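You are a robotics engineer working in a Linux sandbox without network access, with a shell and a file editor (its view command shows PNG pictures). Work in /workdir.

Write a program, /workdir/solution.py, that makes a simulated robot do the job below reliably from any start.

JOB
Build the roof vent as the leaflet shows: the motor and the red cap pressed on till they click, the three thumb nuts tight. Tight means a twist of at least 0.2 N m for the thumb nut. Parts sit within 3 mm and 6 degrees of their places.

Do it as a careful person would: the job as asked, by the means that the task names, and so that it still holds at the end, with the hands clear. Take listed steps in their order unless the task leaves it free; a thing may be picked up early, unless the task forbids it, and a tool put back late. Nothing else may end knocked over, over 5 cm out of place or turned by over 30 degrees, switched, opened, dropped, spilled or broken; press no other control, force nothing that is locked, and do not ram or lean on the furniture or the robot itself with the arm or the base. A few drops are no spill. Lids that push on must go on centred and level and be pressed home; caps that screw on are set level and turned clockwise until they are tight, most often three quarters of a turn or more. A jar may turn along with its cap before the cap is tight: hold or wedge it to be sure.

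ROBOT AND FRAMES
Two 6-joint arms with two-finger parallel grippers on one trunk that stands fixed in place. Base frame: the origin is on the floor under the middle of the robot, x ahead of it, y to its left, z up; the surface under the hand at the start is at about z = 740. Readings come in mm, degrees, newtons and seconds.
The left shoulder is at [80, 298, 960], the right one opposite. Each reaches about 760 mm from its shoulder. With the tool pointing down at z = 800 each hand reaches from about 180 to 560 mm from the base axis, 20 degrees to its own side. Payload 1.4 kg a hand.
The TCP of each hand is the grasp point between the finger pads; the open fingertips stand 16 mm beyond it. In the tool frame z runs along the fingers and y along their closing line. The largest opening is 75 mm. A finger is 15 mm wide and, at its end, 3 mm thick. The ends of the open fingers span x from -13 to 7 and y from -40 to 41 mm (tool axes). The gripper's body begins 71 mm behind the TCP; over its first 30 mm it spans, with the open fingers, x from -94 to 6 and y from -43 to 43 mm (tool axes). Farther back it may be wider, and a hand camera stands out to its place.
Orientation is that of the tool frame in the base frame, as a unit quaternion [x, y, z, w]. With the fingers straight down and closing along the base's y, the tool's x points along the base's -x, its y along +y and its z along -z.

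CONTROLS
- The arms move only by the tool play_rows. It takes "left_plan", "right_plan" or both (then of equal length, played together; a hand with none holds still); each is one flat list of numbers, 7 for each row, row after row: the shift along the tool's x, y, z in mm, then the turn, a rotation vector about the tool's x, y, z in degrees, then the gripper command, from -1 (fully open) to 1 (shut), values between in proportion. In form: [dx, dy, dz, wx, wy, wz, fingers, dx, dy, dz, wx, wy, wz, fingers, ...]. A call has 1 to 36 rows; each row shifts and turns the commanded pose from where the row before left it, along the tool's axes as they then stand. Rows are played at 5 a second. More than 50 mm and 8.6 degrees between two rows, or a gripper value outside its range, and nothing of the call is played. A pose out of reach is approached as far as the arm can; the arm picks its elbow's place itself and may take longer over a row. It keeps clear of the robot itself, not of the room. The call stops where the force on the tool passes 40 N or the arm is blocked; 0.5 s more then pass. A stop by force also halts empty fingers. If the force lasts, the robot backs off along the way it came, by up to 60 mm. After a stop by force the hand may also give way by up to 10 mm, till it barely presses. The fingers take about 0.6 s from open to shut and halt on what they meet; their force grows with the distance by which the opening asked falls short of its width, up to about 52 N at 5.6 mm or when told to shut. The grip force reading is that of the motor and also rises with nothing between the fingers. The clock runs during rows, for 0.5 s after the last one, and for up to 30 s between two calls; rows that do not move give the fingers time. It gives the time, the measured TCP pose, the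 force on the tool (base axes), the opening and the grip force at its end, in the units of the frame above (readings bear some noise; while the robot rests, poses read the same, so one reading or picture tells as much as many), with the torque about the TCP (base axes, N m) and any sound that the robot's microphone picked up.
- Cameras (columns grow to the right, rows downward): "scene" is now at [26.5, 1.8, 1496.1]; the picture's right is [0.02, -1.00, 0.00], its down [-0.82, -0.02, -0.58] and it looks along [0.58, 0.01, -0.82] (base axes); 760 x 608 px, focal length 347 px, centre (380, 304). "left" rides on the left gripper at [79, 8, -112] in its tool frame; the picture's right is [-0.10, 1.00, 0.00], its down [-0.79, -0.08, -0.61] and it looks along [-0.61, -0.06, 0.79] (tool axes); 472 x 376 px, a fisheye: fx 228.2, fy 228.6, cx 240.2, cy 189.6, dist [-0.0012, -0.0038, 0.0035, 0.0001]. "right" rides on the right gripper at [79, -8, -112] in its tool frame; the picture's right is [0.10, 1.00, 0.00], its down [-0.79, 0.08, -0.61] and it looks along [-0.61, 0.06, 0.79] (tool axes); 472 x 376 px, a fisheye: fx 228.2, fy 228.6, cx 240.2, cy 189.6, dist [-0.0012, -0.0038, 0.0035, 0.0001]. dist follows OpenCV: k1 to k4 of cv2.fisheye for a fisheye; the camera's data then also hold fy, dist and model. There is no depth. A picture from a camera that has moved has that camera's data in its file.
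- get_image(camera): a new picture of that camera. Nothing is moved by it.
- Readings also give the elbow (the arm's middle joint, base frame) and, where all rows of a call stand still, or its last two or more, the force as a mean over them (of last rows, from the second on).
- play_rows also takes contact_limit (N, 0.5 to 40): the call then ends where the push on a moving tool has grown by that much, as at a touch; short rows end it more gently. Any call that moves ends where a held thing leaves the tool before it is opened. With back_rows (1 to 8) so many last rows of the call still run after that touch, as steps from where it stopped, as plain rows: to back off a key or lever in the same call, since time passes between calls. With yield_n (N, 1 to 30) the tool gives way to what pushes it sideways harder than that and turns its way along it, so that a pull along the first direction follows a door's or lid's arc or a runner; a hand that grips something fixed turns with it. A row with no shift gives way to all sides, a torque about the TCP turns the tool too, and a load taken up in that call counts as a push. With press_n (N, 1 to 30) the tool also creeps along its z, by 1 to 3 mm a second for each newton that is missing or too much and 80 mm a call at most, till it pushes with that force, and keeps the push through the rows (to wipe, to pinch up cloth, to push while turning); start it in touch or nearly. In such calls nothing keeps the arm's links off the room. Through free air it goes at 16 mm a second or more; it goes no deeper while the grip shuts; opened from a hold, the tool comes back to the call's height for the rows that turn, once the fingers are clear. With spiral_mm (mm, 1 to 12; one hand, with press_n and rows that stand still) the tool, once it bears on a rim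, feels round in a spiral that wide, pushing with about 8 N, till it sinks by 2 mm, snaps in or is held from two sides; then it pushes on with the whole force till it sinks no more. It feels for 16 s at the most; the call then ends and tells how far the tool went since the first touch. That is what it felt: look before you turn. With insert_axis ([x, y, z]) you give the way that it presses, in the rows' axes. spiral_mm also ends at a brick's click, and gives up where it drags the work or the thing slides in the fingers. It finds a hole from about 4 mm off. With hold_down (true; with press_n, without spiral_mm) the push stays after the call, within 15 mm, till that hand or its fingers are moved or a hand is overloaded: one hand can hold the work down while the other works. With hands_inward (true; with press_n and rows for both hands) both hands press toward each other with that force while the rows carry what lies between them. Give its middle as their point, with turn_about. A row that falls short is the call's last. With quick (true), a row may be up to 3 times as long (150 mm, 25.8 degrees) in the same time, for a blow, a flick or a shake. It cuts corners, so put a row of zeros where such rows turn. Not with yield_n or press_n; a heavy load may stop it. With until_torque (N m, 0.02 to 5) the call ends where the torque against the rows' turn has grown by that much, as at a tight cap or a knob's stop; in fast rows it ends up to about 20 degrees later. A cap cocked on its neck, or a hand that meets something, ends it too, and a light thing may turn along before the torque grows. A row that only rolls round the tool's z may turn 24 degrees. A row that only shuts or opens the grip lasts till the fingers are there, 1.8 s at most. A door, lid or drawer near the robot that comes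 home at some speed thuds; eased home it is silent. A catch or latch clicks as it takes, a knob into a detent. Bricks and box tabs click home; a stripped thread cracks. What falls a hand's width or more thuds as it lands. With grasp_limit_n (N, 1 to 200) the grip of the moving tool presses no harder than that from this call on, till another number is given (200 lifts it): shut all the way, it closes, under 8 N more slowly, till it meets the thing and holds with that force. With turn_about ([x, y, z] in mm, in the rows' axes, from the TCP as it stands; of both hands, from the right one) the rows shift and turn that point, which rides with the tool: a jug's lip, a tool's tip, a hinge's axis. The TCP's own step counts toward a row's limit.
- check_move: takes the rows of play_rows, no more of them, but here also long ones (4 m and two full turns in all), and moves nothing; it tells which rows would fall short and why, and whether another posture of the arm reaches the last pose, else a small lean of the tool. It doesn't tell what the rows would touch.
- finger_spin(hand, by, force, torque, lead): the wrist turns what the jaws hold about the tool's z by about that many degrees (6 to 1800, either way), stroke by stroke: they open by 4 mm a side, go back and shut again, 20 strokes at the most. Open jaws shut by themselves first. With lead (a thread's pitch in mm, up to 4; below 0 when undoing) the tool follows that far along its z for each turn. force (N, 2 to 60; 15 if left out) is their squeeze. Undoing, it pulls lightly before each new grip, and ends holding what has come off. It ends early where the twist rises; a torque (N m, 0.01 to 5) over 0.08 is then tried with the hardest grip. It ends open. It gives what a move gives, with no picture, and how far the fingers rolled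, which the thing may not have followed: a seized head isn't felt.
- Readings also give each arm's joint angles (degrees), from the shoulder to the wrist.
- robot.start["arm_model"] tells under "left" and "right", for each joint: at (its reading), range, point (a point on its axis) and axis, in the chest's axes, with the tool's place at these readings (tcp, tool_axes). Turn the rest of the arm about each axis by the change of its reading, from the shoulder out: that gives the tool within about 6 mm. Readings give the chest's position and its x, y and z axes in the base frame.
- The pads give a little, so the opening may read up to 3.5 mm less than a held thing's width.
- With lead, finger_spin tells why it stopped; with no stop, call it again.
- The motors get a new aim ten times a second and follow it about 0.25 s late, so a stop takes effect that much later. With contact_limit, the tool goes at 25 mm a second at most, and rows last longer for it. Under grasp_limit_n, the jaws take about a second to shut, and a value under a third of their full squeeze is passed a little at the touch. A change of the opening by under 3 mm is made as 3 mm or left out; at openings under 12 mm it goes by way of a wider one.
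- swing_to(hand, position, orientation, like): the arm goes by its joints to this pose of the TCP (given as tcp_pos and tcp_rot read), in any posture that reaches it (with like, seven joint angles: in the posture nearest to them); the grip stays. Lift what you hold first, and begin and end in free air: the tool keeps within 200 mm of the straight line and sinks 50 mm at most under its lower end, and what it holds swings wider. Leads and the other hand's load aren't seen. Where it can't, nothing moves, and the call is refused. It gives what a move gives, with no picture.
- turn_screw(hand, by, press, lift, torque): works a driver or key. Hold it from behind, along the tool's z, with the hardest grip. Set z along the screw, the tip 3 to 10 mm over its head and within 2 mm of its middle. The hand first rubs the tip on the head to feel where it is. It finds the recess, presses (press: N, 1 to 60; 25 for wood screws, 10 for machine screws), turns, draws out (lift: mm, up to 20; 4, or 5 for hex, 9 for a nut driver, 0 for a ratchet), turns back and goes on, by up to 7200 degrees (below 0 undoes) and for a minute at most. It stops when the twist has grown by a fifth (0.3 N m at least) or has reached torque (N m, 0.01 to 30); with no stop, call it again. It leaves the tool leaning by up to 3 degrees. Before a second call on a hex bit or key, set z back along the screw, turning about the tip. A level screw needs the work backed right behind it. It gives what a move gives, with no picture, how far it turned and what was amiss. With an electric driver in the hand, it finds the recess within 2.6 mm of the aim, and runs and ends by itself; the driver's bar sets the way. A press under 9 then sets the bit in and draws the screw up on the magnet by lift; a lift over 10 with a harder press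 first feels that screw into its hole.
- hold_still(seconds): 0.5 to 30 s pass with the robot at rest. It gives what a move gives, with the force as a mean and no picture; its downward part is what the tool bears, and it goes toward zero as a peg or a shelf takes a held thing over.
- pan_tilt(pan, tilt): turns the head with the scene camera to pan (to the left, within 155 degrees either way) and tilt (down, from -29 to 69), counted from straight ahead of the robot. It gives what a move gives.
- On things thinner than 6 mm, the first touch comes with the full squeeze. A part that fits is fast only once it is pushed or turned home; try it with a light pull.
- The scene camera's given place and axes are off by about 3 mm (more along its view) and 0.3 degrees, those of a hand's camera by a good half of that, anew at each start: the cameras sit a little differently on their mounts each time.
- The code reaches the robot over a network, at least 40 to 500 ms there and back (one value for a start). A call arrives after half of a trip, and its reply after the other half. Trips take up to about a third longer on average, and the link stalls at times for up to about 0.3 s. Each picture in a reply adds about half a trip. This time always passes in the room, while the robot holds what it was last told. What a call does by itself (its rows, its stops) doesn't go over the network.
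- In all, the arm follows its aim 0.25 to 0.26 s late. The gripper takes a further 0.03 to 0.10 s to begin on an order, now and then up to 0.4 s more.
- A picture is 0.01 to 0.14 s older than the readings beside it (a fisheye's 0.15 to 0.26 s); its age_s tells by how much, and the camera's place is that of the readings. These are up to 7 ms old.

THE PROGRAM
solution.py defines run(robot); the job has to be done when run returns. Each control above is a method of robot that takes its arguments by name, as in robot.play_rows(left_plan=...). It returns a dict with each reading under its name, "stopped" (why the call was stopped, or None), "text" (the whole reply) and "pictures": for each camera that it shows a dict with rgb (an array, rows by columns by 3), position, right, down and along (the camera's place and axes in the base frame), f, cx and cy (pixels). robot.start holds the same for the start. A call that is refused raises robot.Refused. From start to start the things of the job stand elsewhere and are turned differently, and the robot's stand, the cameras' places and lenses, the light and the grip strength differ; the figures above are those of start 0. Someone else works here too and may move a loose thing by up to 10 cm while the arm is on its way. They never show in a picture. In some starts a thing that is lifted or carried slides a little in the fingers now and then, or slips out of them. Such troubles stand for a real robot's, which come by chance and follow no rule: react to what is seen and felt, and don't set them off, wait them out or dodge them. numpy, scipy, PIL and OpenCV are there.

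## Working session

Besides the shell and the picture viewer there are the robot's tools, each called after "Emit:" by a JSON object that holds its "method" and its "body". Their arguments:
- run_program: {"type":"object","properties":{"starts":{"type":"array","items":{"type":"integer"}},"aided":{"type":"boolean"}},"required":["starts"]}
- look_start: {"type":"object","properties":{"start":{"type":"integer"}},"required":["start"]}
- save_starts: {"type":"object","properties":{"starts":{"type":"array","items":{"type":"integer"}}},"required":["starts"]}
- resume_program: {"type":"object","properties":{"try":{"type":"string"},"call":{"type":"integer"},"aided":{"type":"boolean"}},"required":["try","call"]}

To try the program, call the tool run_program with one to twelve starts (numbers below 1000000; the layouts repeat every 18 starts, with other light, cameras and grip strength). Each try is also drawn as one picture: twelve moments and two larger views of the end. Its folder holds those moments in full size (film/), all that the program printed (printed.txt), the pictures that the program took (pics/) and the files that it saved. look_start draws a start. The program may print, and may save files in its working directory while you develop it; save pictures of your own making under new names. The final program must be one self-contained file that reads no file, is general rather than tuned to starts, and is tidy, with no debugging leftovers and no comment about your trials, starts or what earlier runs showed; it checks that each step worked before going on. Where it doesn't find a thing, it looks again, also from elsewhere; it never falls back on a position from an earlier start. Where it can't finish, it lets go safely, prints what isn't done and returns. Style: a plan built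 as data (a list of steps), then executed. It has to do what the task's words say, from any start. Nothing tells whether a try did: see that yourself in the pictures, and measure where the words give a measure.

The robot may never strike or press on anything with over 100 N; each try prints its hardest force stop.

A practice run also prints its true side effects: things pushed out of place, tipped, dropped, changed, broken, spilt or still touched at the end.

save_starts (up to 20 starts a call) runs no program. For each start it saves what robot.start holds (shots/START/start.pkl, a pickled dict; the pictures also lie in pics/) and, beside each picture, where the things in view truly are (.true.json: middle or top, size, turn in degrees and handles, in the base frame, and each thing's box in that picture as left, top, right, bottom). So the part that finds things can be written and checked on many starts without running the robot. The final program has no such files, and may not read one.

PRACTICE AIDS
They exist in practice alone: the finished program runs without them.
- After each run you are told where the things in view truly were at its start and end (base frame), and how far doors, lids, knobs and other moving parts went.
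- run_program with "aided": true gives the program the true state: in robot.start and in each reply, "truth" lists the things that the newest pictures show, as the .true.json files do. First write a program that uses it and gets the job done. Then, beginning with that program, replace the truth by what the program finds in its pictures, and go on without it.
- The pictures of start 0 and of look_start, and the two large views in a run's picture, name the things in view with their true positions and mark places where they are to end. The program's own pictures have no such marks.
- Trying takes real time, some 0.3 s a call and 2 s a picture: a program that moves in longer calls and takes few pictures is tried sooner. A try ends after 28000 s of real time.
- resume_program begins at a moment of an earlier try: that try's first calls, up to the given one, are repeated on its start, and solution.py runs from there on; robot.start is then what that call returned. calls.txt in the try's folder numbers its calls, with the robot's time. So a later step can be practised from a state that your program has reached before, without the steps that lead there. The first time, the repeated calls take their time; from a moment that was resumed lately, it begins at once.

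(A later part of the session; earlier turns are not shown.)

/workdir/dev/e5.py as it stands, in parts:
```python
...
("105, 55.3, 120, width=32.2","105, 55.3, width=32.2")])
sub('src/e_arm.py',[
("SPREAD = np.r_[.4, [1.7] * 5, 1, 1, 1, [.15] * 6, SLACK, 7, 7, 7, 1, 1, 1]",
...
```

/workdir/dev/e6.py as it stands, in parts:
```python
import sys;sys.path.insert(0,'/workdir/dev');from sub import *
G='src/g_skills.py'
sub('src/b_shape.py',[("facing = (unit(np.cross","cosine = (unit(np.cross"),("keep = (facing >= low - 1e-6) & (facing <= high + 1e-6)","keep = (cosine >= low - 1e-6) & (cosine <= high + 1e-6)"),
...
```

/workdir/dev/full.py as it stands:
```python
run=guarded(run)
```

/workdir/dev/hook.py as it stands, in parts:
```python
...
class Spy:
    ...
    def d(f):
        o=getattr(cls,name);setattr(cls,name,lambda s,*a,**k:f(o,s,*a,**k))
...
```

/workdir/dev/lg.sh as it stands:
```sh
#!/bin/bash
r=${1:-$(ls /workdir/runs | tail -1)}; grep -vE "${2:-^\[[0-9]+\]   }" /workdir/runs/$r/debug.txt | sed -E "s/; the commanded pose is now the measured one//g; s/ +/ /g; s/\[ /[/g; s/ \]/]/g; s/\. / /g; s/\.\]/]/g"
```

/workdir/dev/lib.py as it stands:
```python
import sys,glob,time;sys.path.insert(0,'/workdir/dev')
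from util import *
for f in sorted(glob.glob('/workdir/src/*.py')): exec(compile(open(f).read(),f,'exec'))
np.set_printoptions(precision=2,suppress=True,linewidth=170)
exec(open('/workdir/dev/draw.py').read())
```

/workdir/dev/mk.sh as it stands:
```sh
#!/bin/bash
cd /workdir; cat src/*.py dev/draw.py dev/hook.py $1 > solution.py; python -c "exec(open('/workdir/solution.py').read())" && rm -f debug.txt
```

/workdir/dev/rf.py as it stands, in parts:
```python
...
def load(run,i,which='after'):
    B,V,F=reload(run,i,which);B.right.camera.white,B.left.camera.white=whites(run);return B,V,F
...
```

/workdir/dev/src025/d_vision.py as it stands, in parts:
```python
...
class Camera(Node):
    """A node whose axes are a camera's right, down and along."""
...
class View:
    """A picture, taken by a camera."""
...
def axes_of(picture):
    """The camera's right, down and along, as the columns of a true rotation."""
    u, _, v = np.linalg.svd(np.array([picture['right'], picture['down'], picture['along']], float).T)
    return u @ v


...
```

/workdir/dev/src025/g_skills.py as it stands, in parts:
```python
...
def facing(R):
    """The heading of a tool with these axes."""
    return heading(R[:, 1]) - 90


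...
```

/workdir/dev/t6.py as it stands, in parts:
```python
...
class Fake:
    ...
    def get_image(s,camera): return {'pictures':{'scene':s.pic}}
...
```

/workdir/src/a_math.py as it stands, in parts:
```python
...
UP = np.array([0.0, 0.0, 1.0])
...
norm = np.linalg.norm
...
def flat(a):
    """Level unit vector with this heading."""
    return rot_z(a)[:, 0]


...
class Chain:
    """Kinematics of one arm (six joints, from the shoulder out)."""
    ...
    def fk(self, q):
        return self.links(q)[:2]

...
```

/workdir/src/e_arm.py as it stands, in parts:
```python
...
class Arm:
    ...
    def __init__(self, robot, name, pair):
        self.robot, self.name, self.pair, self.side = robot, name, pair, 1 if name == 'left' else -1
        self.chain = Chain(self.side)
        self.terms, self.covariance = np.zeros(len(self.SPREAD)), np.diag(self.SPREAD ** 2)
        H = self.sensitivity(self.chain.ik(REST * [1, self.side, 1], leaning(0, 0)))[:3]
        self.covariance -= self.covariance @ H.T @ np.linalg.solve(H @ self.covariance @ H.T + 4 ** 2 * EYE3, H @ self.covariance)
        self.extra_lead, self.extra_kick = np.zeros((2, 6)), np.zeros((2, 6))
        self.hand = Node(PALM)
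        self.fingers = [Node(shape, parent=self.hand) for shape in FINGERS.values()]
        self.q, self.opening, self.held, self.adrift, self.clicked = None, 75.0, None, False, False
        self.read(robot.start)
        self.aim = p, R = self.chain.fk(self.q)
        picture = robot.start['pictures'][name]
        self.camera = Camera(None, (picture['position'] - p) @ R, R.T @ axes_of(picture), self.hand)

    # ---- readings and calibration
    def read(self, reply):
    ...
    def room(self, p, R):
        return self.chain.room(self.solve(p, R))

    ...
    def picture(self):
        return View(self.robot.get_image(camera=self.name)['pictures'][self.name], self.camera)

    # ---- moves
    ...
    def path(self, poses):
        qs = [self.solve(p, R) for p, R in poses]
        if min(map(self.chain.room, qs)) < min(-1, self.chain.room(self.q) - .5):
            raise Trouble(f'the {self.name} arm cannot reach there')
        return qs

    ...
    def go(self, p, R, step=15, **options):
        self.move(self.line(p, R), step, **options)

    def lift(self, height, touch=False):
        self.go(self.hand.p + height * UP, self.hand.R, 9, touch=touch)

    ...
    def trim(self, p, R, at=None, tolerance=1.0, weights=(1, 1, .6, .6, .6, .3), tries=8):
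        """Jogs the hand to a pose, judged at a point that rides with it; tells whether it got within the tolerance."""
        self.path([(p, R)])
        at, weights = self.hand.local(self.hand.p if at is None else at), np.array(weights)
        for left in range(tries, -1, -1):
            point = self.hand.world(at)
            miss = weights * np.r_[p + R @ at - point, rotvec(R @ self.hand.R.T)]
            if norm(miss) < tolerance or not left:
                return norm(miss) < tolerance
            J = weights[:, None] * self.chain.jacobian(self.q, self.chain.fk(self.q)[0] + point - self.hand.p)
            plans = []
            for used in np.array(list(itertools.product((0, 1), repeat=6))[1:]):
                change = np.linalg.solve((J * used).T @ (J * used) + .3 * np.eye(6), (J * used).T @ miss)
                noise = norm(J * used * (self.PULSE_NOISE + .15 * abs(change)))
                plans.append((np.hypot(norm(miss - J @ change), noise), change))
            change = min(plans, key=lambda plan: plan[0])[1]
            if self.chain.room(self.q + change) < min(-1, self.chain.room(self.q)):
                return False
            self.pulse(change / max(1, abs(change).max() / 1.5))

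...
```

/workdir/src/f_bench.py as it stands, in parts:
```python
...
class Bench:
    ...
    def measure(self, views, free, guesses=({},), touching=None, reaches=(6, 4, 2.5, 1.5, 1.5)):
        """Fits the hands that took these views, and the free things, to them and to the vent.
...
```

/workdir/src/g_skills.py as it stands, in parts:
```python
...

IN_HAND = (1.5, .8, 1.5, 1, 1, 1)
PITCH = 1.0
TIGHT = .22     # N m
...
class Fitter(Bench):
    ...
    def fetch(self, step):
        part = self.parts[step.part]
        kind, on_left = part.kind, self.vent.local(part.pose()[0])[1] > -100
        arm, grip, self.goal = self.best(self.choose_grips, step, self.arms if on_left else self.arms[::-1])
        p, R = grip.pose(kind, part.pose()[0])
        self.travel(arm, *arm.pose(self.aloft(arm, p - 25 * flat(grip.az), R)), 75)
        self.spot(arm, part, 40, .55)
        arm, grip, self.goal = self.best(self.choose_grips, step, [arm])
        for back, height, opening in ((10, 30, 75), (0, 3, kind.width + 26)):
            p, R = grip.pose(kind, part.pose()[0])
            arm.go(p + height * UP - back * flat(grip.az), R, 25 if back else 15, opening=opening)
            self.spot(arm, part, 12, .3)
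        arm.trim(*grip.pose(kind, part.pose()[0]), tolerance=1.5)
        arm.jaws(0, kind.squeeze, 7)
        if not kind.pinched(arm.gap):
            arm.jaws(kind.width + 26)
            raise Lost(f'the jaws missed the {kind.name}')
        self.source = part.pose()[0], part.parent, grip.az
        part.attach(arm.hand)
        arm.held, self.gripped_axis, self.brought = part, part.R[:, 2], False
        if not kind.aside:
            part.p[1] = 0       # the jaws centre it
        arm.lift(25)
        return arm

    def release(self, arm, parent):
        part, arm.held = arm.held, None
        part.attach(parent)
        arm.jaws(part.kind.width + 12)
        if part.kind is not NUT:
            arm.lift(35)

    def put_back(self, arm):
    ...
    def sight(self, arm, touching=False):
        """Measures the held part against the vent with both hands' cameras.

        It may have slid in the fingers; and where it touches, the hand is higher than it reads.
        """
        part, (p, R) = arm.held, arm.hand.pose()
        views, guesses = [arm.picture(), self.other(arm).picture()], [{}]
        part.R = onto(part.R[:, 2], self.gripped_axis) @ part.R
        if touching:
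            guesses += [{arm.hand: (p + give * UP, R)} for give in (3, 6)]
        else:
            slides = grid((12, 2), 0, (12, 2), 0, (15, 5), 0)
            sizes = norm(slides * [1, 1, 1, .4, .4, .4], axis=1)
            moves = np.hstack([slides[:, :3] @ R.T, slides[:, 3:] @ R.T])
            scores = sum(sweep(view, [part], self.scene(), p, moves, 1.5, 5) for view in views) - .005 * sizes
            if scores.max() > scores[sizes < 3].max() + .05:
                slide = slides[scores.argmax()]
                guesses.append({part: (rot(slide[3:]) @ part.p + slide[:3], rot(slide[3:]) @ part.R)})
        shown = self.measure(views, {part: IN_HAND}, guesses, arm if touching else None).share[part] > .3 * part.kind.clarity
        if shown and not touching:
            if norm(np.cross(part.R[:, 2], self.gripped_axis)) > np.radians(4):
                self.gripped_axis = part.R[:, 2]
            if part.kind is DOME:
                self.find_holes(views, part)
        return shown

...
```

View /workdir/v/a.png

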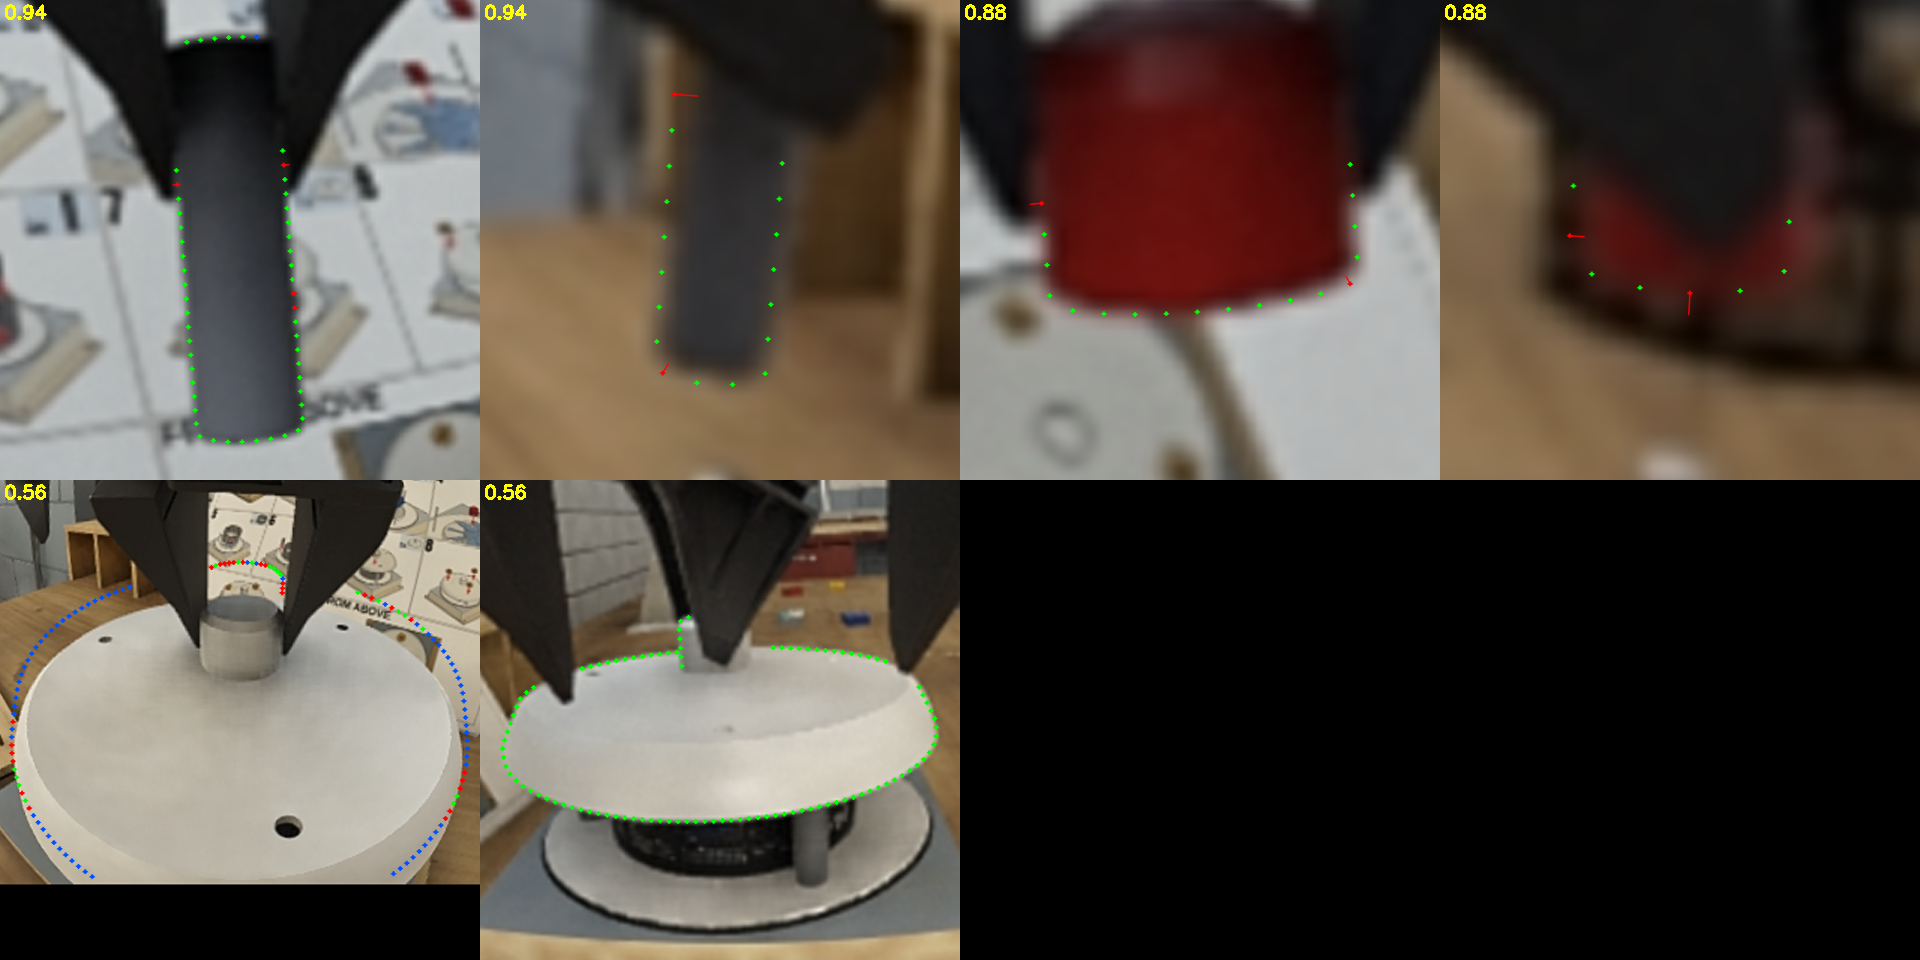

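```bash
cd /workdir; dev/lg.sh 025_start116 '  pulse' | sed -n '/ M73 /,/ M77 /p' | cut -c1-220;  dev/lg.sh 025_start117 '  pulse' | grep -B8 -A3 SLID | cut -c1-220 | head -40
```

```text
[325] M73 l[0.1 0.1 0][-0 -0 0] r[-0.8 0.5 -0.9][-0.1 0.2 0.1] dome[-1.8 0 1.2][0.2 -2.5 -0.3] 0.80/238 vent 0.99/161 g1
[325] sight foot [4 2.2 98.7] ax [0.01 -0.02] F [-5 -2 -2] gap 33.1 TRUE [583 2 127] y-110 t1 f96
[333] trim False 8 [1.8 0.5 1.8] [0.4 1.5 0]
[335] M74 l[0.2 0.2 0.1][-0 -0 0] r[-0.4 0.1 -1][-0.1 0.1 0] dome[-0.7 -0.1 0.3][0.1 -0.9 -0.1] 0.81/240 vent 0.99/162 g1
[335] sight foot [4.1 1.7 98.8] ax [0.01 -0.01] F [-3 -3 -2] gap 33.1 TRUE [583 2 127] y-111 t1 f96
[343] trim False 8 [-3.7 -2.2 -9.2] [-1.3 3.1 0]
[345] M75 l[0 0 -0][-0 0 0] r[-0.2 0.7 1][0.2 -0 0.1] dome[-12.6 -0.2 -8.8][0.3 -4.6 -0.3] 0.53/231 vent 0.85/173 g2
[345] SLID [-12.6 -0.2 -8.8] [0.3 -4.6 -0.3]
[345] sight foot [4.5 1.8 103.5] ax [-0.02 -0.01] F [-1 0 -2] gap 33.1 TRUE [583 1 131] y-111 t1 f100
[353] trim False 8 [13.1 9.2 13.3] [2.1 -3.8 0.4]
[355] M76 l[0.1 0.1 -0][-0.1 0 0] r[-0.7 -1.2 1][-0.1 -0 0] dome[13.2 -0.3 7.4][-0.1 4.8 0.1] 0.73/241 vent 0.99/160 g2
[355] SLID [13.2 -0.3 7.4] [-0.1 4.8 0.1]
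[355] sight foot [8 6 98.8] ax [0.01 -0] F [-1 0 1] gap 33.1 TRUE [587 6 127] y-110 t1 f97
[355] align foot [8 6 98.8] ax [0.01 -0] F [-1 0 1] gap 33.1 
[356] dip[7] foot [11.3 7.6 103.2] ax [-0 -0.01] F [1 1 1] gap 33.1 
[357] wiggle[] foot [14.3 7.5 100.1] ax [-0.01 -0.01] F [0 1 8] gap 33.1 
[359] M77 l[0 0 -0][-0 0 0] r[-1.8 -0.9 -1][-0.4 -0.1 0.1] dome[0.5 -0.1 0.3][-0.2 1 0.5] 0.79/241 vent 0.99/160 g3
[357] sight foot [-1.3 0.7 98.5] ax [-0 0.01] F [-4 -3 2] gap 32.9 TRUE [577 0 126] y-139 t0 f98
[358] move r to [584 1 894] err [2.1 1.2 5.8] eq [-0 -0.2 -0.6 -0.1 0 0] F [-2 -3 -2] gap 32.9
[366] trim False 8 [7.7 5.7 16.3] [1.1 -1.6 0.1]
[368] M86 l[0.1 -0.1 0.1][-0 -0.1 -0] r[0.2 -0.2 0.5][-0 -0.1 -0] dome[-1.1 0.1 0.1][-0.1 -0.8 -0] 0.41/252 vent 0.84/188 g1
[368] sight foot [8.9 7.7 115.1] ax [-0.04 -0.02] F [-5 -5 -3] gap 32.9 TRUE [572 -3 126] y-139 t0 f98
[369] move r to [585 2 892] err [5.8 2.8 17.5] eq [0 -0.8 -1.7 -0.2 0.3 -0.2] F [-2 -2 -2] gap 32.9
[377] trim False 8 [1.5 1.2 6.3] [0.4 -0.4 -0]
[379] M87 l[-0.1 0.1 0.3][-0 0 0] r[-0.3 -1.5 -0.4][-0.3 0.1 -0.1] dome[11.9 -1.3 -2.1][0.5 0.3 0] 0.52/272 vent 0.97/165 g2
[379] SLID [11.9 -1.3 -2.1] [0.5 0.3 0]
[379] sight foot [-9.8 -0.5 99.1] ax [-0 0.01] F [-8 -5 3] gap 32.9 TRUE [569 -3 126] y-139 t0 f98
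[387] trim False 8 [1.7 2.5 4.2] [0.5 -2.4 -0.3]
[389] M88 l[0.1 0.2 0.1][-0 -0 0] r[0.3 -0.9 0.3][-0.2 -0.1 -0] dome[-0.7 -0.3 -1.4][0 0.3 0.1] 0.53/264 vent 0.97/168 g1
```

```bash
cd /workdir; ls runs/025_start117/pics | head -5; ls runs/025_start117/pics | wc -l; python - <<'E'
exec(open('/workdir/dev/rf.py').read())
L=pickle.load(open('runs/025_start117/calls.pkl','rb'))
print(L[366][1],L[366][3].keys())
for n,name,k,r in L[355:380]:
    if 'right_tcp_pos' in r: print(n,name,r['t'],r['right_tcp_pos'],r['right_joint angles'],r['right_contact_force'],r['stopped'],len(k.get('right_plan',[]))//7,np.round(np.reshape(k['right_plan'],(-1,7))[:2,:6].ravel(),1) if 'right_plan' in k else '')
    else: print(n,name,k,[t['centre'] for t in r['truth'] if 'dome' in t['name']])
E
```

```text
000_left.json
000_left.png
000_right.json
000_right.png
000_scene.json
308
get_image dict_keys(['stopped', 'taken', 'truth'])
356 get_image {'camera': 'right'} [[577.0, 0.0, 866.0]]
357 get_image {'camera': 'left'} [[577.0, 0.0, 866.0]]
358 play_rows 700.2 [575.8, 20.5, 914.6] [34.8, 60.5, 0.0, 34.0, 49.5, 107.2, 25.1] [-2.1, -2.6, -1.8] None 6 [-25.    2.9 -19.4  -1.2  -4.    1.3 -26.2   3.9 -17.6  -1.2  -4.    1.3]
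359 play_rows 701.5 [578.1, 20.3, 907.6] [34.7, 61.8, 0.0, 32.9, 49.7, 107.2, 25.5] [-0.1, 0.1, -1.5] None 2 [ 28.1  -1.1  29.6   1.7   3.2   1.6 -25.    1.8 -27.1  -1.6  -3.1  -1.1]
360 play_rows 702.7 [576.9, 20.0, 911.5] [34.7, 61.1, 0.0, 33.4, 49.8, 107.1, 25.6] [-6.2, -5.1, -3.2] None 2 [ 36.6   2.   19.4  -0.8   6.8   0.7 -34.1  -1.5 -23.8   0.6  -6.4  -0.5]
361 play_rows 703.9 [577.4, 23.0, 916.7] [34.7, 61.8, 0.0, 30.9, 51.1, 106.5, 25.9] [-6.6, -5.3, -2.9] None 2 [ 40.5   0.8  22.9  -0.2   6.8   0.3 -37.4  -0.5 -27.8   0.2  -6.9  -0.3]
362 play_rows 705.3 [574.3, 20.5, 906.4] [34.7, 63.0, 0.0, 30.3, 52.3, 106.8, 25.8] [4.4, 3.1, 4.0] None 2 [ 42.4 -15.6  33.9   4.3   5.3  -3.7 -39.7  10.2 -38.8  -4.2  -5.1   3.6]
363 play_rows 706.6 [581.5, 23.8, 923.9] [34.8, 62.3, 0.0, 28.9, 51.5, 107.4, 25.8] [-5.3, -5.2, -1.1] None 2 [ 13.   -2.1  27.2   2.    0.1  -0.2 -12.6   1.3 -26.6  -1.7   0.    0.2]
364 play_rows 707.8 [578.5, 22.6, 921.7] [34.8, 62.8, 0.0, 28.0, 52.9, 107.1, 25.9] [-5.7, -3.6, -2.1] None 2 [ 59.1  -7.8  29.    1.3   9.8  -2.7 -53.6   4.2 -40.5  -1.2  -9.8   2.6]
365 play_rows 709.0 [575.6, 21.6, 912.6] [34.8, 63.0, 0.0, 29.0, 53.0, 107.0, 25.7] [-6.0, -3.6, -3.4] None 2 [ 51.7  -3.7  36.5   0.2   7.6  -3.6 -46.4   0.6 -42.3  -0.2  -7.5   3.5]
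366 play_rows 710.1 [580.1, 24.8, 920.7] [34.8, 63.5, 0.0, 27.0, 52.7, 107.0, 25.6] [-4.8, -4.6, -2.6] None 2 [ 31.8  -5.3  32.2   1.8   3.8  -3.2 -29.7   3.2 -33.2  -1.8  -3.8   3. ]
367 get_image {'camera': 'right'} [[572.0, -3.0, 866.0]]
368 get_image {'camera': 'left'} [[572.0, -3.0, 866.0]]
369 play_rows 713.9 [579.4, 23.2, 924.0] [34.7, 63.3, 0.0, 26.6, 53.6, 107.0, 25.6] [-2.5, -2.1, -1.6] None 6 [ 5.7  1.8  2.9 -0.5  1.2 -0.1 12.6 -3.   6.6  0.6  2.2 -0.5]
370 play_rows 715.1 [576.6, 23.4, 916.8] [34.8, 64.1, 0.0, 26.0, 54.5, 106.6, 25.7] [-5.2, -4.6, -0.6] None 2 [ 62.2  -5.8  35.7   1.5  10.   -0.7 -54.    3.8 -45.1  -1.4  -9.7   0.6]
371 play_rows 716.4 [571.2, 19.4, 901.7] [34.8, 65.1, 0.0, 26.5, 55.6, 106.6, 25.8] [3.9, 1.9, 2.9] None 2 [ 46.6 -13.5  39.8   4.3   5.7  -2.4 -42.7   8.8 -44.3  -4.2  -5.7   2.3]
372 play_rows 717.6 [577.7, 22.2, 914.1] [34.8, 63.0, 0.0, 29.0, 52.3, 107.0, 25.8] [-13.5, -9.5, -1.7] None 2 [-12.7   1.7   2.3   0.2  -3.1   0.9  12.4  -1.8  -2.6  -0.2   3.1  -0.9]
373 play_rows 718.8 [576.2, 20.6, 907.1] [34.7, 64.4, 0.0, 27.4, 53.8, 107.0, 25.7] [-1.3, -0.3, 0.6] None 2 [ 42.5  -1.4  25.5  -0.2   6.9  -1.7 -38.8  -0.  -31.2   0.   -7.1   1.7]
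374 play_rows 720.0 [578.2, 22.2, 913.6] [34.7, 63.9, 0.0, 27.3, 53.3, 106.9, 25.7] [-3.1, -2.5, -2.0] None 2 [ 20.6   3.8   7.9  -1.9   4.   -0.8 -19.8  -3.7  -8.5   1.8  -3.9   0.7]
375 play_rows 721.4 [576.6, 21.2, 911.3] [34.7, 63.0, 0.0, 29.4, 52.4, 106.9, 25.7] [-14.0, -9.4, -0.4] None 2 [ 39.    0.1  23.5  -0.4   6.8  -1.6 -36.2  -1.  -28.7   0.4  -6.7   1.6]
376 play_rows 722.8 [575.4, 20.5, 907.2] [34.7, 64.2, 0.0, 27.6, 53.9, 106.8, 25.7] [-3.6, -2.3, -2.1] None 2 [ 42.7   0.7  27.   -0.1   6.9   0.4 -39.   -0.5 -31.9   0.   -7.1  -0.2]
377 play_rows 724.0 [574.8, 21.4, 909.3] [34.7, 63.9, 0.0, 27.9, 53.8, 106.6, 25.8] [-7.5, -5.1, 3.3] None 2 [ 19.7   5.    6.7  -1.6   3.9   1.4 -19.6  -4.3  -8.4   1.6  -3.8  -1.4]
378 get_image {'camera': 'right'} [[569.0, -3.0, 866.0]]
379 get_image {'camera': 'left'} [[569.0, -3.0, 866.0]]
380 play_rows 727.0 [577.6, 21.5, 910.5] [34.7, 63.2, 0.0, 29.4, 52.0, 106.9, 25.2] [-14.4, -9.8, -2.9] None 2 [  6.   -1.1  31.    1.5  -1.9  -2.1 -15.3   2.2 -30.6  -1.8  -0.    2.2]
```

```bash
cd /workdir; python - <<'E'
exec(open('/workdir/dev/rf.py').read())
for run,a,b in (('117',212,400),('116',270,360)):
    L=pickle.load(open(f'runs/025_start{run}/calls.pkl','rb'));last=None
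    for n,name,k,r in L[a:b]:
        if 'right_tcp_pos' in r: last=r
        elif k.get('camera')=='right' and last['right_finger_gap']<40:
            c=np.array([t['centre'] for t in r['truth'] if 'dome' in t['name']][0]);q=np.delete(last['right_joint angles'],2);p,R=Chain(-1).fk(q)
            print(run,n,last['t'],'true',c,'read-true',(last['right_tcp_pos']-c).round(1),'q',q[1:4],'pitch',round(q[1:4].sum(),1),'fk-read',(p-last['right_tcp_pos']).round(1),'F',last['right_contact_force'])
E
```

```text
117 223 488.9 true [580.   1. 881.] read-true [-8.  17.4 40.2] q [52.5 49.  38.7] pitch 140.2 fk-read [0.  0.4 0.7] F [-4.2, -2.8, -2.9]
117 226 492.4 true [579.   1. 867.] read-true [-7.9 15.8 39.9] q [51.8 53.7 34.6] pitch 140.1 fk-read [0.2 0.3 0.1] F [-1.0, -0.7, -2.0]
117 230 501.3 true [580.   1. 866.] read-true [-8.4 17.1 37.3] q [52.4 53.2 34.7] pitch 140.3 fk-read [0.2 0.1 0.6] F [0.6, 0.1, 5.8]
117 235 507.9 true [580.   1. 868.] read-true [-7.6 16.9 39.7] q [53.5 50.  37.5] pitch 141.0 fk-read [0.2 0.1 0. ] F [-1.7, -1.5, -2.9]
117 239 516.7 true [582.   2. 867.] read-true [-7.8 17.1 36.4] q [54.3 49.5 37.3] pitch 141.1 fk-read [-0.1 -0.  -0.2] F [-3.3, -3.2, 4.1]
117 249 529.6 true [582.   2. 867.] read-true [-7.4 17.4 39.3] q [55.7 45.8 40.3] pitch 141.8 fk-read [0.2 0.2 0.4] F [-5.0, -3.3, -2.6]
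117 253 538.4 true [586.   6. 866.] read-true [-7.5 17.  37.1] q [57.1 44.  40.3] pitch 141.4 fk-read [ 0.3 -0.   0.5] F [-4.1, -4.0, 2.2]
117 257 544.9 true [577.   1. 867.] read-true [-7.6 16.4 39.5] q [52.9 51.2 37.3] pitch 141.4 fk-read [ 0.2  0.1 -0.1] F [-4.6, -2.7, -3.5]
117 261 553.8 true [579.   1. 866.] read-true [-7.5 17.5 36.7] q [53.8 50.3 37.3] pitch 141.4 fk-read [0.1 0.4 0.4] F [-3.8, -2.9, 4.0]
117 270 566.2 true [580.   1. 867.] read-true [-7.9 17.6 38.8] q [54.3 48.7 38.8] pitch 141.8 fk-read [-0.  -0.2 -0.3] F [-3.1, -2.5, -2.2]
117 274 575.2 true [581.   1. 866.] read-true [-7.8 18.4 36.8] q [55.  47.9 38.9] pitch 141.8 fk-read [0.1 0.6 0.6] F [0.4, 0.6, 5.8]
117 278 581.5 true [579.   0. 867.] read-true [-6.9 16.6 39.2] q [54.2 48.7 39.1] pitch 142.0 fk-read [-0.1  0.3 -0. ] F [-1.1, -1.3, -2.0]
117 282 590.2 true [581.   1. 866.] read-true [-7.5 17.3 36.7] q [55.  47.9 39.1] pitch 142.0 fk-read [ 0.2 -0.2  0.5] F [-2.6, -1.9, 3.8]
117 287 598.3 true [579.   1. 878.] read-true [-6.5 16.5 39.7] q [54.4 45.8 41.5] pitch 141.7 fk-read [-0.1  0.2 -0.2] F [0.7, 1.3, -1.5]
117 297 609.5 true [578.  -2. 867.] read-true [-6.2 18.5 38.7] q [55.8 45.3 42.2] pitch 143.3 fk-read [-0.1 -0.5 -0. ] F [-2.6, -2.0, -2.2]
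117 304 616.8 true [579.   0. 867.] read-true [-6.  19.  38.5] q [57.8 41.3 44.7] pitch 143.8 fk-read [ 0.4 -0.3  0.2] F [-2.1, -1.1, -2.6]
117 308 625.5 true [583.   2. 866.] read-true [-6.1 19.5 36.8] q [59.3 39.3 45. ] pitch 143.6 fk-read [-0.1 -0.3 -0.5] F [-5.7, -5.5, 1.5]
117 312 632.0 true [579.   1. 868.] read-true [-6.1 17.1 38.6] q [56.8 43.1 43.5] pitch 143.4 fk-read [-0.   0.3  0.2] F [-4.9, -3.7, -3.1]
117 316 640.6 true [581.   2. 866.] read-true [-5.6 18.1 36.6] q [58.1 41.7 43.6] pitch 143.4 fk-read [ 0.1  0.1 -0.4] F [-3.7, -2.7, 4.3]
117 321 647.5 true [579.   1. 867.] read-true [-5.1 16.2 39.1] q [56.6 43.6 43. ] pitch 143.2 fk-read [-0.   0.2  0.2] F [-1.4, -1.0, -1.9]
117 324 650.1 true [580.   0. 867.] read-true [-5.6 17.6 39.5] q [56.9 43.  43.2] pitch 143.1 fk-read [-0.   0.3  0.2] F [3.4, 1.3, -0.6]
117 328 659.0 true [582.   1. 866.] read-true [-6.3 17.8 36.5] q [57.7 42.4 43.1] pitch 143.2 fk-read [-0.2  0.6 -0. ] F [-2.5, -2.2, 4.2]
117 339 673.0 true [579.   0. 878.] read-true [-5.1 18.4 34.7] q [60.2 34.7 49.8] pitch 144.7 fk-read [-0.3  0.2 -0.2] F [-5.2, -4.2, -2.5]
117 350 685.9 true [576.  -1. 866.] read-true [-2.5 20.2 39.2] q [61.  34.6 49.7] pitch 145.3 fk-read [ 0.1 -0.6 -0.2] F [-0.4, 0.4, 1.2]
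117 352 685.9 true [576.  -1. 866.] read-true [-2.5 20.2 39.2] q [61.  34.6 49.7] pitch 145.3 fk-read [ 0.1 -0.6 -0.2] F [-0.4, 0.4, 1.2]
117 356 696.1 true [577.   0. 866.] read-true [-0.6 21.1 37.4] q [62.7 31.7 50.7] pitch 145.1 fk-read [ 0.2 -0.4  0.3] F [-4.5, -3.4, 2.2]
117 367 710.1 true [572.  -3. 866.] read-true [ 8.1 27.8 54.7] q [63.5 27.  52.7] pitch 143.2 fk-read [0.6 0.  0.1] F [-4.8, -4.6, -2.6]
117 378 724.0 true [569.  -3. 866.] read-true [ 5.8 24.4 43.3] q [63.9 27.9 53.8] pitch 145.6 fk-read [ 0.1 -0.3 -0.3] F [-7.5, -5.1, 3.3]
117 388 735.2 true [580.   1. 871.] read-true [ 3.1 24.1 42.1] q [63.9 28.1 51.2] pitch 143.2 fk-read [-0.3  0.3 -0.3] F [-6.1, -5.0, -2.5]
117 398 747.0 true [580.   2. 866.] read-true [ 4.2 23.6 41.8] q [65.2 26.7 51.6] pitch 143.5 fk-read [-0.4  0.6 -0.6] F [0.2, -0.6, 2.6]Traceback (most recent call last):
  File "<stdin>", line 6, in <module>
TypeError: 'NoneType' object is not subscriptable
```

```bash
cd /workdir; ls runs/025_start117/pics | tail -8; python - <<'E'
exec(open('/workdir/dev/rf.py').read())
import json
for run in ('117','116','114','112'):
    L=pickle.load(open(f'runs/025_start{run}/calls.pkl','rb'));last=None;fs=sorted(glob.glob(f'runs/025_start{run}/pics/*.json'));fs=[f for f in fs if 'true' not in f and '/000_' not in f];k=0;loc={};D=[]
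    for n,name,a,r in L:
        if 'right_tcp_pos' in r: last=r
        if name=='get_image':
            c=a['camera'];f=fs[k];k+=1
            if c not in f: print('mismatch',n,c,f);break
            if c=='scene': continue
            J=json.load(open(f));R=Rotation.from_quat(last[c+'_tcp_rot']).as_matrix();l=(np.array(J['position'])-last[c+'_tcp_pos'])@R;d=R@(l-loc.setdefault(c,l));D.append(norm(d))
            if norm(d)>1.2: print(run,n,c,d.round(1),np.round(last[c+'_joint angles'][3]),r['taken'] if k<0 else '')
    print(run,np.percentile(D,[50,90]))
print(J,r.get('taken'))
E
```

```text
444_right.json
444_right.png
445_left.json
445_left.png
448_right.json
448_right.png
449_left.json
449_left.png
117 71 left [-0.8 -0.1 -0.9] 53.0 
117 128 left [-1.   0.3 -1. ] 57.0 
117 224 left [-1.3  0.7 -1. ] 65.0 
117 288 left [-2.1  0.3 -2.2] 63.0 
117 339 right [1.6 1.2 3.4] 35.0 
117 367 right [-1.7 -1.  -3.6] 27.0 
117 378 right [-1.2 -0.6 -2.2] 28.0 
117 402 right [-1.  -0.7 -3.8] 28.0 
117 [0.67 1.03]
116 344 right [-0.6 -0.2 -1.3] 16.0 
116 354 right [-0.7 -0.6 -1.4] 17.0 
116 [0.5  0.97]
114 [0.46 0.67]
112 62 right [-1.1 -0.6  0. ] 48.0 
112 69 right [-1.3 -0.5 -0.1] 48.0 
112 73 right [-1.2 -0.6 -0. ] 48.0 
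112 79 right [-1.1 -0.5 -0.2] 48.0 
112 92 right [-1.3 -0.3  0.5] 49.0 
112 98 right [-1.3 -0.4  0.2] 49.0 
112 102 right [-1.3 -0.4  0.1] 49.0 
112 112 right [-1.1 -0.4  0.1] 50.0 
112 145 left [-0.3  0.6 -1.2] 53.0 
112 263 left [1.2 0.2 0.1] 74.0 
112 [0.44 0.88]
{'position': [506.8, 60.6, 889.2], 'right': [0.9646, 0.2434, 0.1014], 'down': [-0.0954, -0.0361, 0.9948], 'along': [0.2459, -0.9692, -0.0116], 'f': 228.2, 'cx': 240.2, 'cy': 189.6, 'fy': 228.6, 'dist': [-0.0012, -0.0038, 0.0035, 0.0001], 'model': 'fisheye', 'age_s': 0.211} None
```

```bash
cd /workdir; cat > dev/e7.py <<'E'
import sys;sys.path.insert(0,'/workdir/dev');from sub import *
sub('src/g_skills.py',[("IN_HAND = (1.5, .8, 1.5, 1, 1, 1)\n",""),
('''        shown = self.measure(views, {part: IN_HAND}, guesses,''','''        tilt = 1.2 if part.kind.height > 20 else .3     # a short part's tilt does not show
        shown = self.measure(views, {part: (1.5, .8, 1.5, tilt, tilt, tilt)}, guesses,'''),
('''            arm.lift(35)
''','''            arm.lift(35, back=8)
'''),
('''        arm.lift(25)

    # ---- whole''','''        arm.lift(25, back=6)

    # ---- whole''')])
sub('src/e_arm.py',[('''    def lift(self, height, touch=False):
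        self.go(self.hand.p + height * UP, self.hand.R, 9, touch=touch)''','''    def lift(self, height, back=0, touch=False):
        self.go(self.hand.p + height * UP - back * flat(facing(self.hand.R)), self.hand.R, 9, touch=touch)'''),
("if self.chain.room(self.q + change) < min(-1, self.chain.room(self.q)):","if self.chain.room(self.q + change) < min(1, self.chain.room(self.q)):"),
('''        self.camera = Camera(None, (picture['position'] - p) @ R, R.T @ axes_of(picture), self.hand)
''','''        self.mount = (picture['position'] - p) @ R      # where the readings have the camera
        self.camera = Camera(None, self.mount, R.T @ axes_of(picture), self.hand)
'''),
('''        return View(self.robot.get_image(camera=self.name)['pictures'][self.name], self.camera)
''','''        """A view from the hand; it is taken again if the arm has crept since it was last read."""
        for _ in range(3):
            picture, (p, R) = self.robot.get_image(camera=self.name)['pictures'][self.name], self.chain.fk(self.q)
            if norm(p + R @ self.mount - picture['position']) < 1.6:
                break
            self.read(self.robot.hold_still(seconds=.5))
        return View(picture, self.camera)
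''')])
E
python dev/e7.py; grep -n "lift(" src/*.py | grep -v "def lift" | cut -c1-140; dev/lg.sh 025_start112 | sed -n '/STEP nut 0/,$p' | grep -vE " M[0-9]+ " | cut -c1-150 | awk '!/STROKE/ || NR%3==0 || /torque/' | head -70
```

```text
src/g_skills.py:147:        arm.lift(25)
src/g_skills.py:155:            arm.lift(35, back=8)
src/g_skills.py:162:        arm.lift(-12, touch=True)
src/g_skills.py:254:            arm.lift(step.mouth + 7 - self.height(step), touch=True)
src/g_skills.py:258:        arm.lift(step.seat - 2 - self.height(step), touch=True)
src/g_skills.py:266:        arm.lift(step.seat + 7 - self.height(step), touch=True)
src/g_skills.py:351:        arm.lift(25, back=6)
[263] STEP nut 0
[263] SNAP nut0 t 480.3
[263] grips [(-18, 52, 1), (-16, 52, 1)]
[265] grips [(-18, 52, 1), (-16, 52, 1)]
[271] jaws (0, 40, 7) gap 25.2 grip 34.6 F [2 1 0]
[277] sight foot [-3.2 1.1 131.8] ax [-0.05 0.02] F [2 -1 0] gap 25.2 TRUE [652 1 140] y-90 t1 f132
[277] present foot [-3.2 1.1 131.8] ax [-0.05 0.02] F [2 -1 0] gap 25.2 
[287] sight foot [0.1 1.3 116.3] ax [-0.09 0.03] F [6 -4 1] gap 25.2 TRUE [656 0 124] y-90 t1 f117
[287] RECOVER nut 0 Trouble('the left arm cannot reach there') ['carry_out', 'install', 'enter', 'align', 'go', 'line', 'path']
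[287] SNAP rec287 t 525.0
[288] thread foot [1.4 1.4 113.7] ax [-0.06 0.08] F [-4 1 0] gap 25.2 
[289] jaws (38.5,) gap 38.2 grip 0.0 F [6 -2 0]
[291] INSPECT nut 0 [0.4 114.7] seat 110.3 TRUE [656 0 123] y-127 t0 f116
[298] STROKE None gap 25.9 grip 34.5 T 0.1 F [-7 3 0] z 132.3 nut 114.5 TRUE [656 0 123] y126 t0 f116 t 551.1
[307] STROKE None gap 25.6 grip 28.8 T 0.06 F [-5 1 0] z 133.4 nut 114.1 TRUE [656 0 123] y-35 t0 f115 t 572.4
[320] STROKE None gap 25.6 grip 29.2 T 0.12 F [-7 3 0] z 129.4 nut 113.6 TRUE [656 0 122] y165 t0 f115 t 597.1
[330] STROKE None gap 25.9 grip 34.9 T 0.05 F [-4 1 0] z 129.7 nut 113.2 TRUE [656 0 122] y4 t0 f114 t 618.6
[345] STROKE None gap 25.6 grip 28.8 T 0.1 F [-4 1 1] z 125.5 nut 112.7 TRUE [656 0 121] y-155 t0 f114 t 645.0
[363] STROKE None gap 25.6 grip 28.1 T 0.09 F [-7 3 0] z 128.0 nut 112.3 TRUE [656 0 121] y46 t0 f113 t 674.6
[375] STROKE None gap 25.9 grip 34.5 T 0.12 F [-1 0 -1] z 126.5 nut 111.8 TRUE [656 0 120] y-113 t0 f113 t 698.1
[384] STROKE None gap 25.6 grip 29.4 T 0.08 F [-9 3 1] z 130.4 nut 111.4 TRUE [656 0 120] y86 t0 f112 t 719.8
[393] STROKE None gap 25.6 grip 27.1 T 0.12 F [-6 2 0] z 129.2 nut 110.9 TRUE [656 0 119] y-71 t0 f112 t 740.8
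[402] STROKE None gap 25.9 grip 34.6 T 0.09 F [-9 4 0] z 129.2 nut 110.5 TRUE [656 0 119] y127 t0 f112 t 763.8
[411] STROKE None gap 25.6 grip 28.1 T 0.07 F [-5 1 0] z 128.5 nut 110.3 TRUE [656 0 119] y-34 t0 f111 t 785.6
[420] STROKE None gap 25.6 grip 27.9 T 0.1 F [-5 2 0] z 128.3 nut 110.3 TRUE [656 0 118] y168 t0 f111 t 807.5
[429] STROKE None gap 25.9 grip 34.7 T 0.08 F [-7 2 1] z 129.7 nut 110.3 TRUE [656 0 118] y6 t0 f110 t 829.6
[438] STROKE stopped in row 6 (le gap 25.6 grip 35.5 T -0.12 F [-3 1 -1] z 129.4 nut 110.3 TRUE [656 0 117] y-121 t0 f110 t 849.7
[446] STEP nut 1
[446] SNAP nut1 t 861.0
[446] grips [(-10, 48, 1), (-18, 48, 1)]
[448] grips [(-10, 48, 1), (-18, 48, 1)]
[458] jaws (0, 40, 7) gap 25.6 grip 35.2 F [0 0 -1]
[463] sight foot [-0.8 0.7 132.2] ax [-0.04 0.01] F [2 0 1] gap 25.6 TRUE [539 68 140] y-99 t1 f132
[463] present foot [-0.8 0.7 132.2] ax [-0.04 0.01] F [2 0 1] gap 25.6 
[473] sight foot [0.7 -1.8 120.4] ax [-0.07 0.03] F [0 1 0] gap 25.6 TRUE [541 65 128] y-97 t1 f120
[483] sight foot [-0.1 0.4 121.5] ax [-0.07 0.02] F [1 1 0] gap 25.6 TRUE [540 68 129] y-97 t1 f121
[483] align foot [-0.1 0.4 121.5] ax [-0.07 0.02] F [1 1 0] gap 25.6 
[484] dip[5.7] foot [-0.2 -0.5 116] ax [-0.07 0.02] F [-2 2 -1] gap 25.6 
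[485] wiggle[] foot [-0.7 -0.3 113.9] ax [-0.06 0.02] F [-4 2 5] gap 25.6 
[487] sight foot [0.8 -0.3 115.9] ax [-0.08 0.02] F [-4 2 5] gap 25.6 TRUE [540 67 123] y-97 t0 f116
[488] thread foot [0.6 1 113.8] ax [-0.01 0.07] F [-6 0 0] gap 25.6 
[489] jaws (38.5,) gap 38.5 grip 0.0 F [0 0 0]
[491] INSPECT nut 1 [0 115.1] seat 110.3 TRUE [540 67 123] y-151 t0 f116
[495] STROKE None gap 25.6 grip 28.8 T 0.08 F [-6 0 0] z 134.2 nut 115.4 TRUE [540 67 123] y114 t0 f115 t 950.0
[507] STROKE None gap 25.6 grip 28.7 T 0.07 F [-8 0 0] z 132.7 nut 114.4 TRUE [540 67 122] y-176 t0 f115 t 981.5
[517] STROKE None gap 25.9 grip 34.3 T 0.11 F [-6 1 0] z 132.3 nut 113.6 TRUE [540 67 121] y-101 t0 f114 t 1013.1
[526] STROKE None gap 25.6 grip 28.8 T 0.08 F [-6 1 0] z 131.1 nut 112.7 TRUE [540 67 121] y-31 t0 f113 t 1045.5
[537] STROKE None gap 25.9 grip 35.0 T 0.09 F [-7 1 0] z 130.9 nut 111.9 TRUE [540 67 120] y43 t0 f112 t 1077.1
[546] STROKE None gap 25.6 grip 28.4 T 0.04 F [-5 1 0] z 129.2 nut 111.0 TRUE [540 67 119] y114 t0 f111 t 1110.2
[555] STROKE None gap 25.6 grip 26.9 T 0.04 F [-5 2 0] z 128.7 nut 110.3 TRUE [540 67 118] y-177 t0 f111 t 1142.5
[565] STROKE None gap 25.9 grip 34.9 T 0.03 F [-5 1 1] z 128.1 nut 109.5 TRUE [540 67 117] y-102 t0 f110 t 1175.2
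[576] STROKE stopped in row 7 (le gap 25.6 grip 33.2 T -0.14 F [-1 0 0] z 129.9 nut 109.5 TRUE [540 67 117] y-125 t0 f110 t 1200.8
[584] STEP nut 2
[584] SNAP nut2 t 1213.6
[584] grips [(-1, 50, 1), (-29, 50, 1)]
[586] grips [(-1, 50, 1), (-29, 50, 1)]
[593] jaws (0, 40, 7) gap 25.9 grip 34.8 F [-1 0 2]
[598] sight foot [-2 3.5 131.4] ax [-0.02 0.01] F [-1 0 -1] gap 25.9 TRUE [538 -63 139] y-118 t2 f131
[598] present foot [-2 3.5 131.4] ax [-0.02 0.01] F [-1 0 -1] gap 25.9 
[608] sight foot [-0 -1.2 121.5] ax [-0.02 0.03] F [0 1 -1] gap 25.9 TRUE [540 -67 129] y-119 t1 f121
[608] align foot [-0 -1.2 121.5] ax [-0.02 0.03] F [0 1 -1] gap 25.9 
[609] dip[5.7] foot [0.1 -0.6 116.3] ax [-0.02 0.03] F [1 -1 0] gap 25.9 
[610] wiggle[] foot [-0.2 -0.2 113.9] ax [-0.02 0.02] F [-2 2 6] gap 25.9 
[612] sight foot [0.9 -1 115.6] ax [-0.07 0.05] F [-2 2 6] gap 25.9 TRUE [541 -66 123] y-118 t0 f116
[613] thread foot [2 0.8 115] ax [0 0.08] F [-4 3 0] gap 25.9 
[614] jaws (38.5,) gap 38.9 grip 0.0 F [-1 -1 0]
[616] INSPECT nut 2 [0.1 115] seat 110.3 TRUE [541 -66 123] y-173 t0 f116
[624] STROKE None gap 25.6 grip 27.1 T 0.09 F [-8 3 0] z 134.7 nut 115.0 TRUE [541 -66 123] y-7 t0 f115 t 1300.3
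[633] STROKE None gap 25.9 grip 29.6 T 0.09 F [-7 2 0] z 134.2 nut 114.3 TRUE [541 -66 122] y72 t0 f114 t 1329.8
[642] STROKE None gap 25.6 grip 27.0 T 0.11 F [-7 2 0] z 133.3 nut 113.2 TRUE [541 -66 121] y142 t0 f114 t 1360.2
```

```bash
cd /workdir; python dev/dry.py 1 13 | cut -c1-600; dev/mk.sh dev/full.py
```

```text
no truth parts board
1 rows 1892 sleeve 0 slide=-0.5; sleeve 0 release=-0.8; sleeve 1 slide=2.4; sleeve 2 slide=-0.3; sleeve 2 release=-1.3; mor:l40/4>-41(36) whl:l43/-19>-29(37) cap:l55/3>-29(31) scn:l49/20>-41(37) sl0:l64/-4>-26(13) sl1:l40/2>-61(33) sl2:l49/-3>-37(16) doe:r46/11>19(38) sn0:l53[-2,-50](28) nu0:l53/-19>-18(33) sn1:l44[22,-73](65) nu1:l44/-11>-17(34) sn2:l50[10,-85](64) nu2:l50/-4>-29(33)
13 rows 1989 sleeve 2 slide=1.2; sleeve 2 release=-1.5; mor:l34/38>-21(36) whl:l37/0>-21(38) cap:l55/7>-21(31) scn:l55/27>-33(36) sl0:l46/-19>-18(19) sl1:l40/-11>-63(31) sl2:l40/-4>-41(17) doe:r58/47>25(34) sn0:l53[26,-63](57) nu0:l53/19>-7(31) sn1:l48[32,-63](65) nu1:l48/-19>-7(32) sn2:l48[18,-77](65) nu2:l48/0>-21(33)
```

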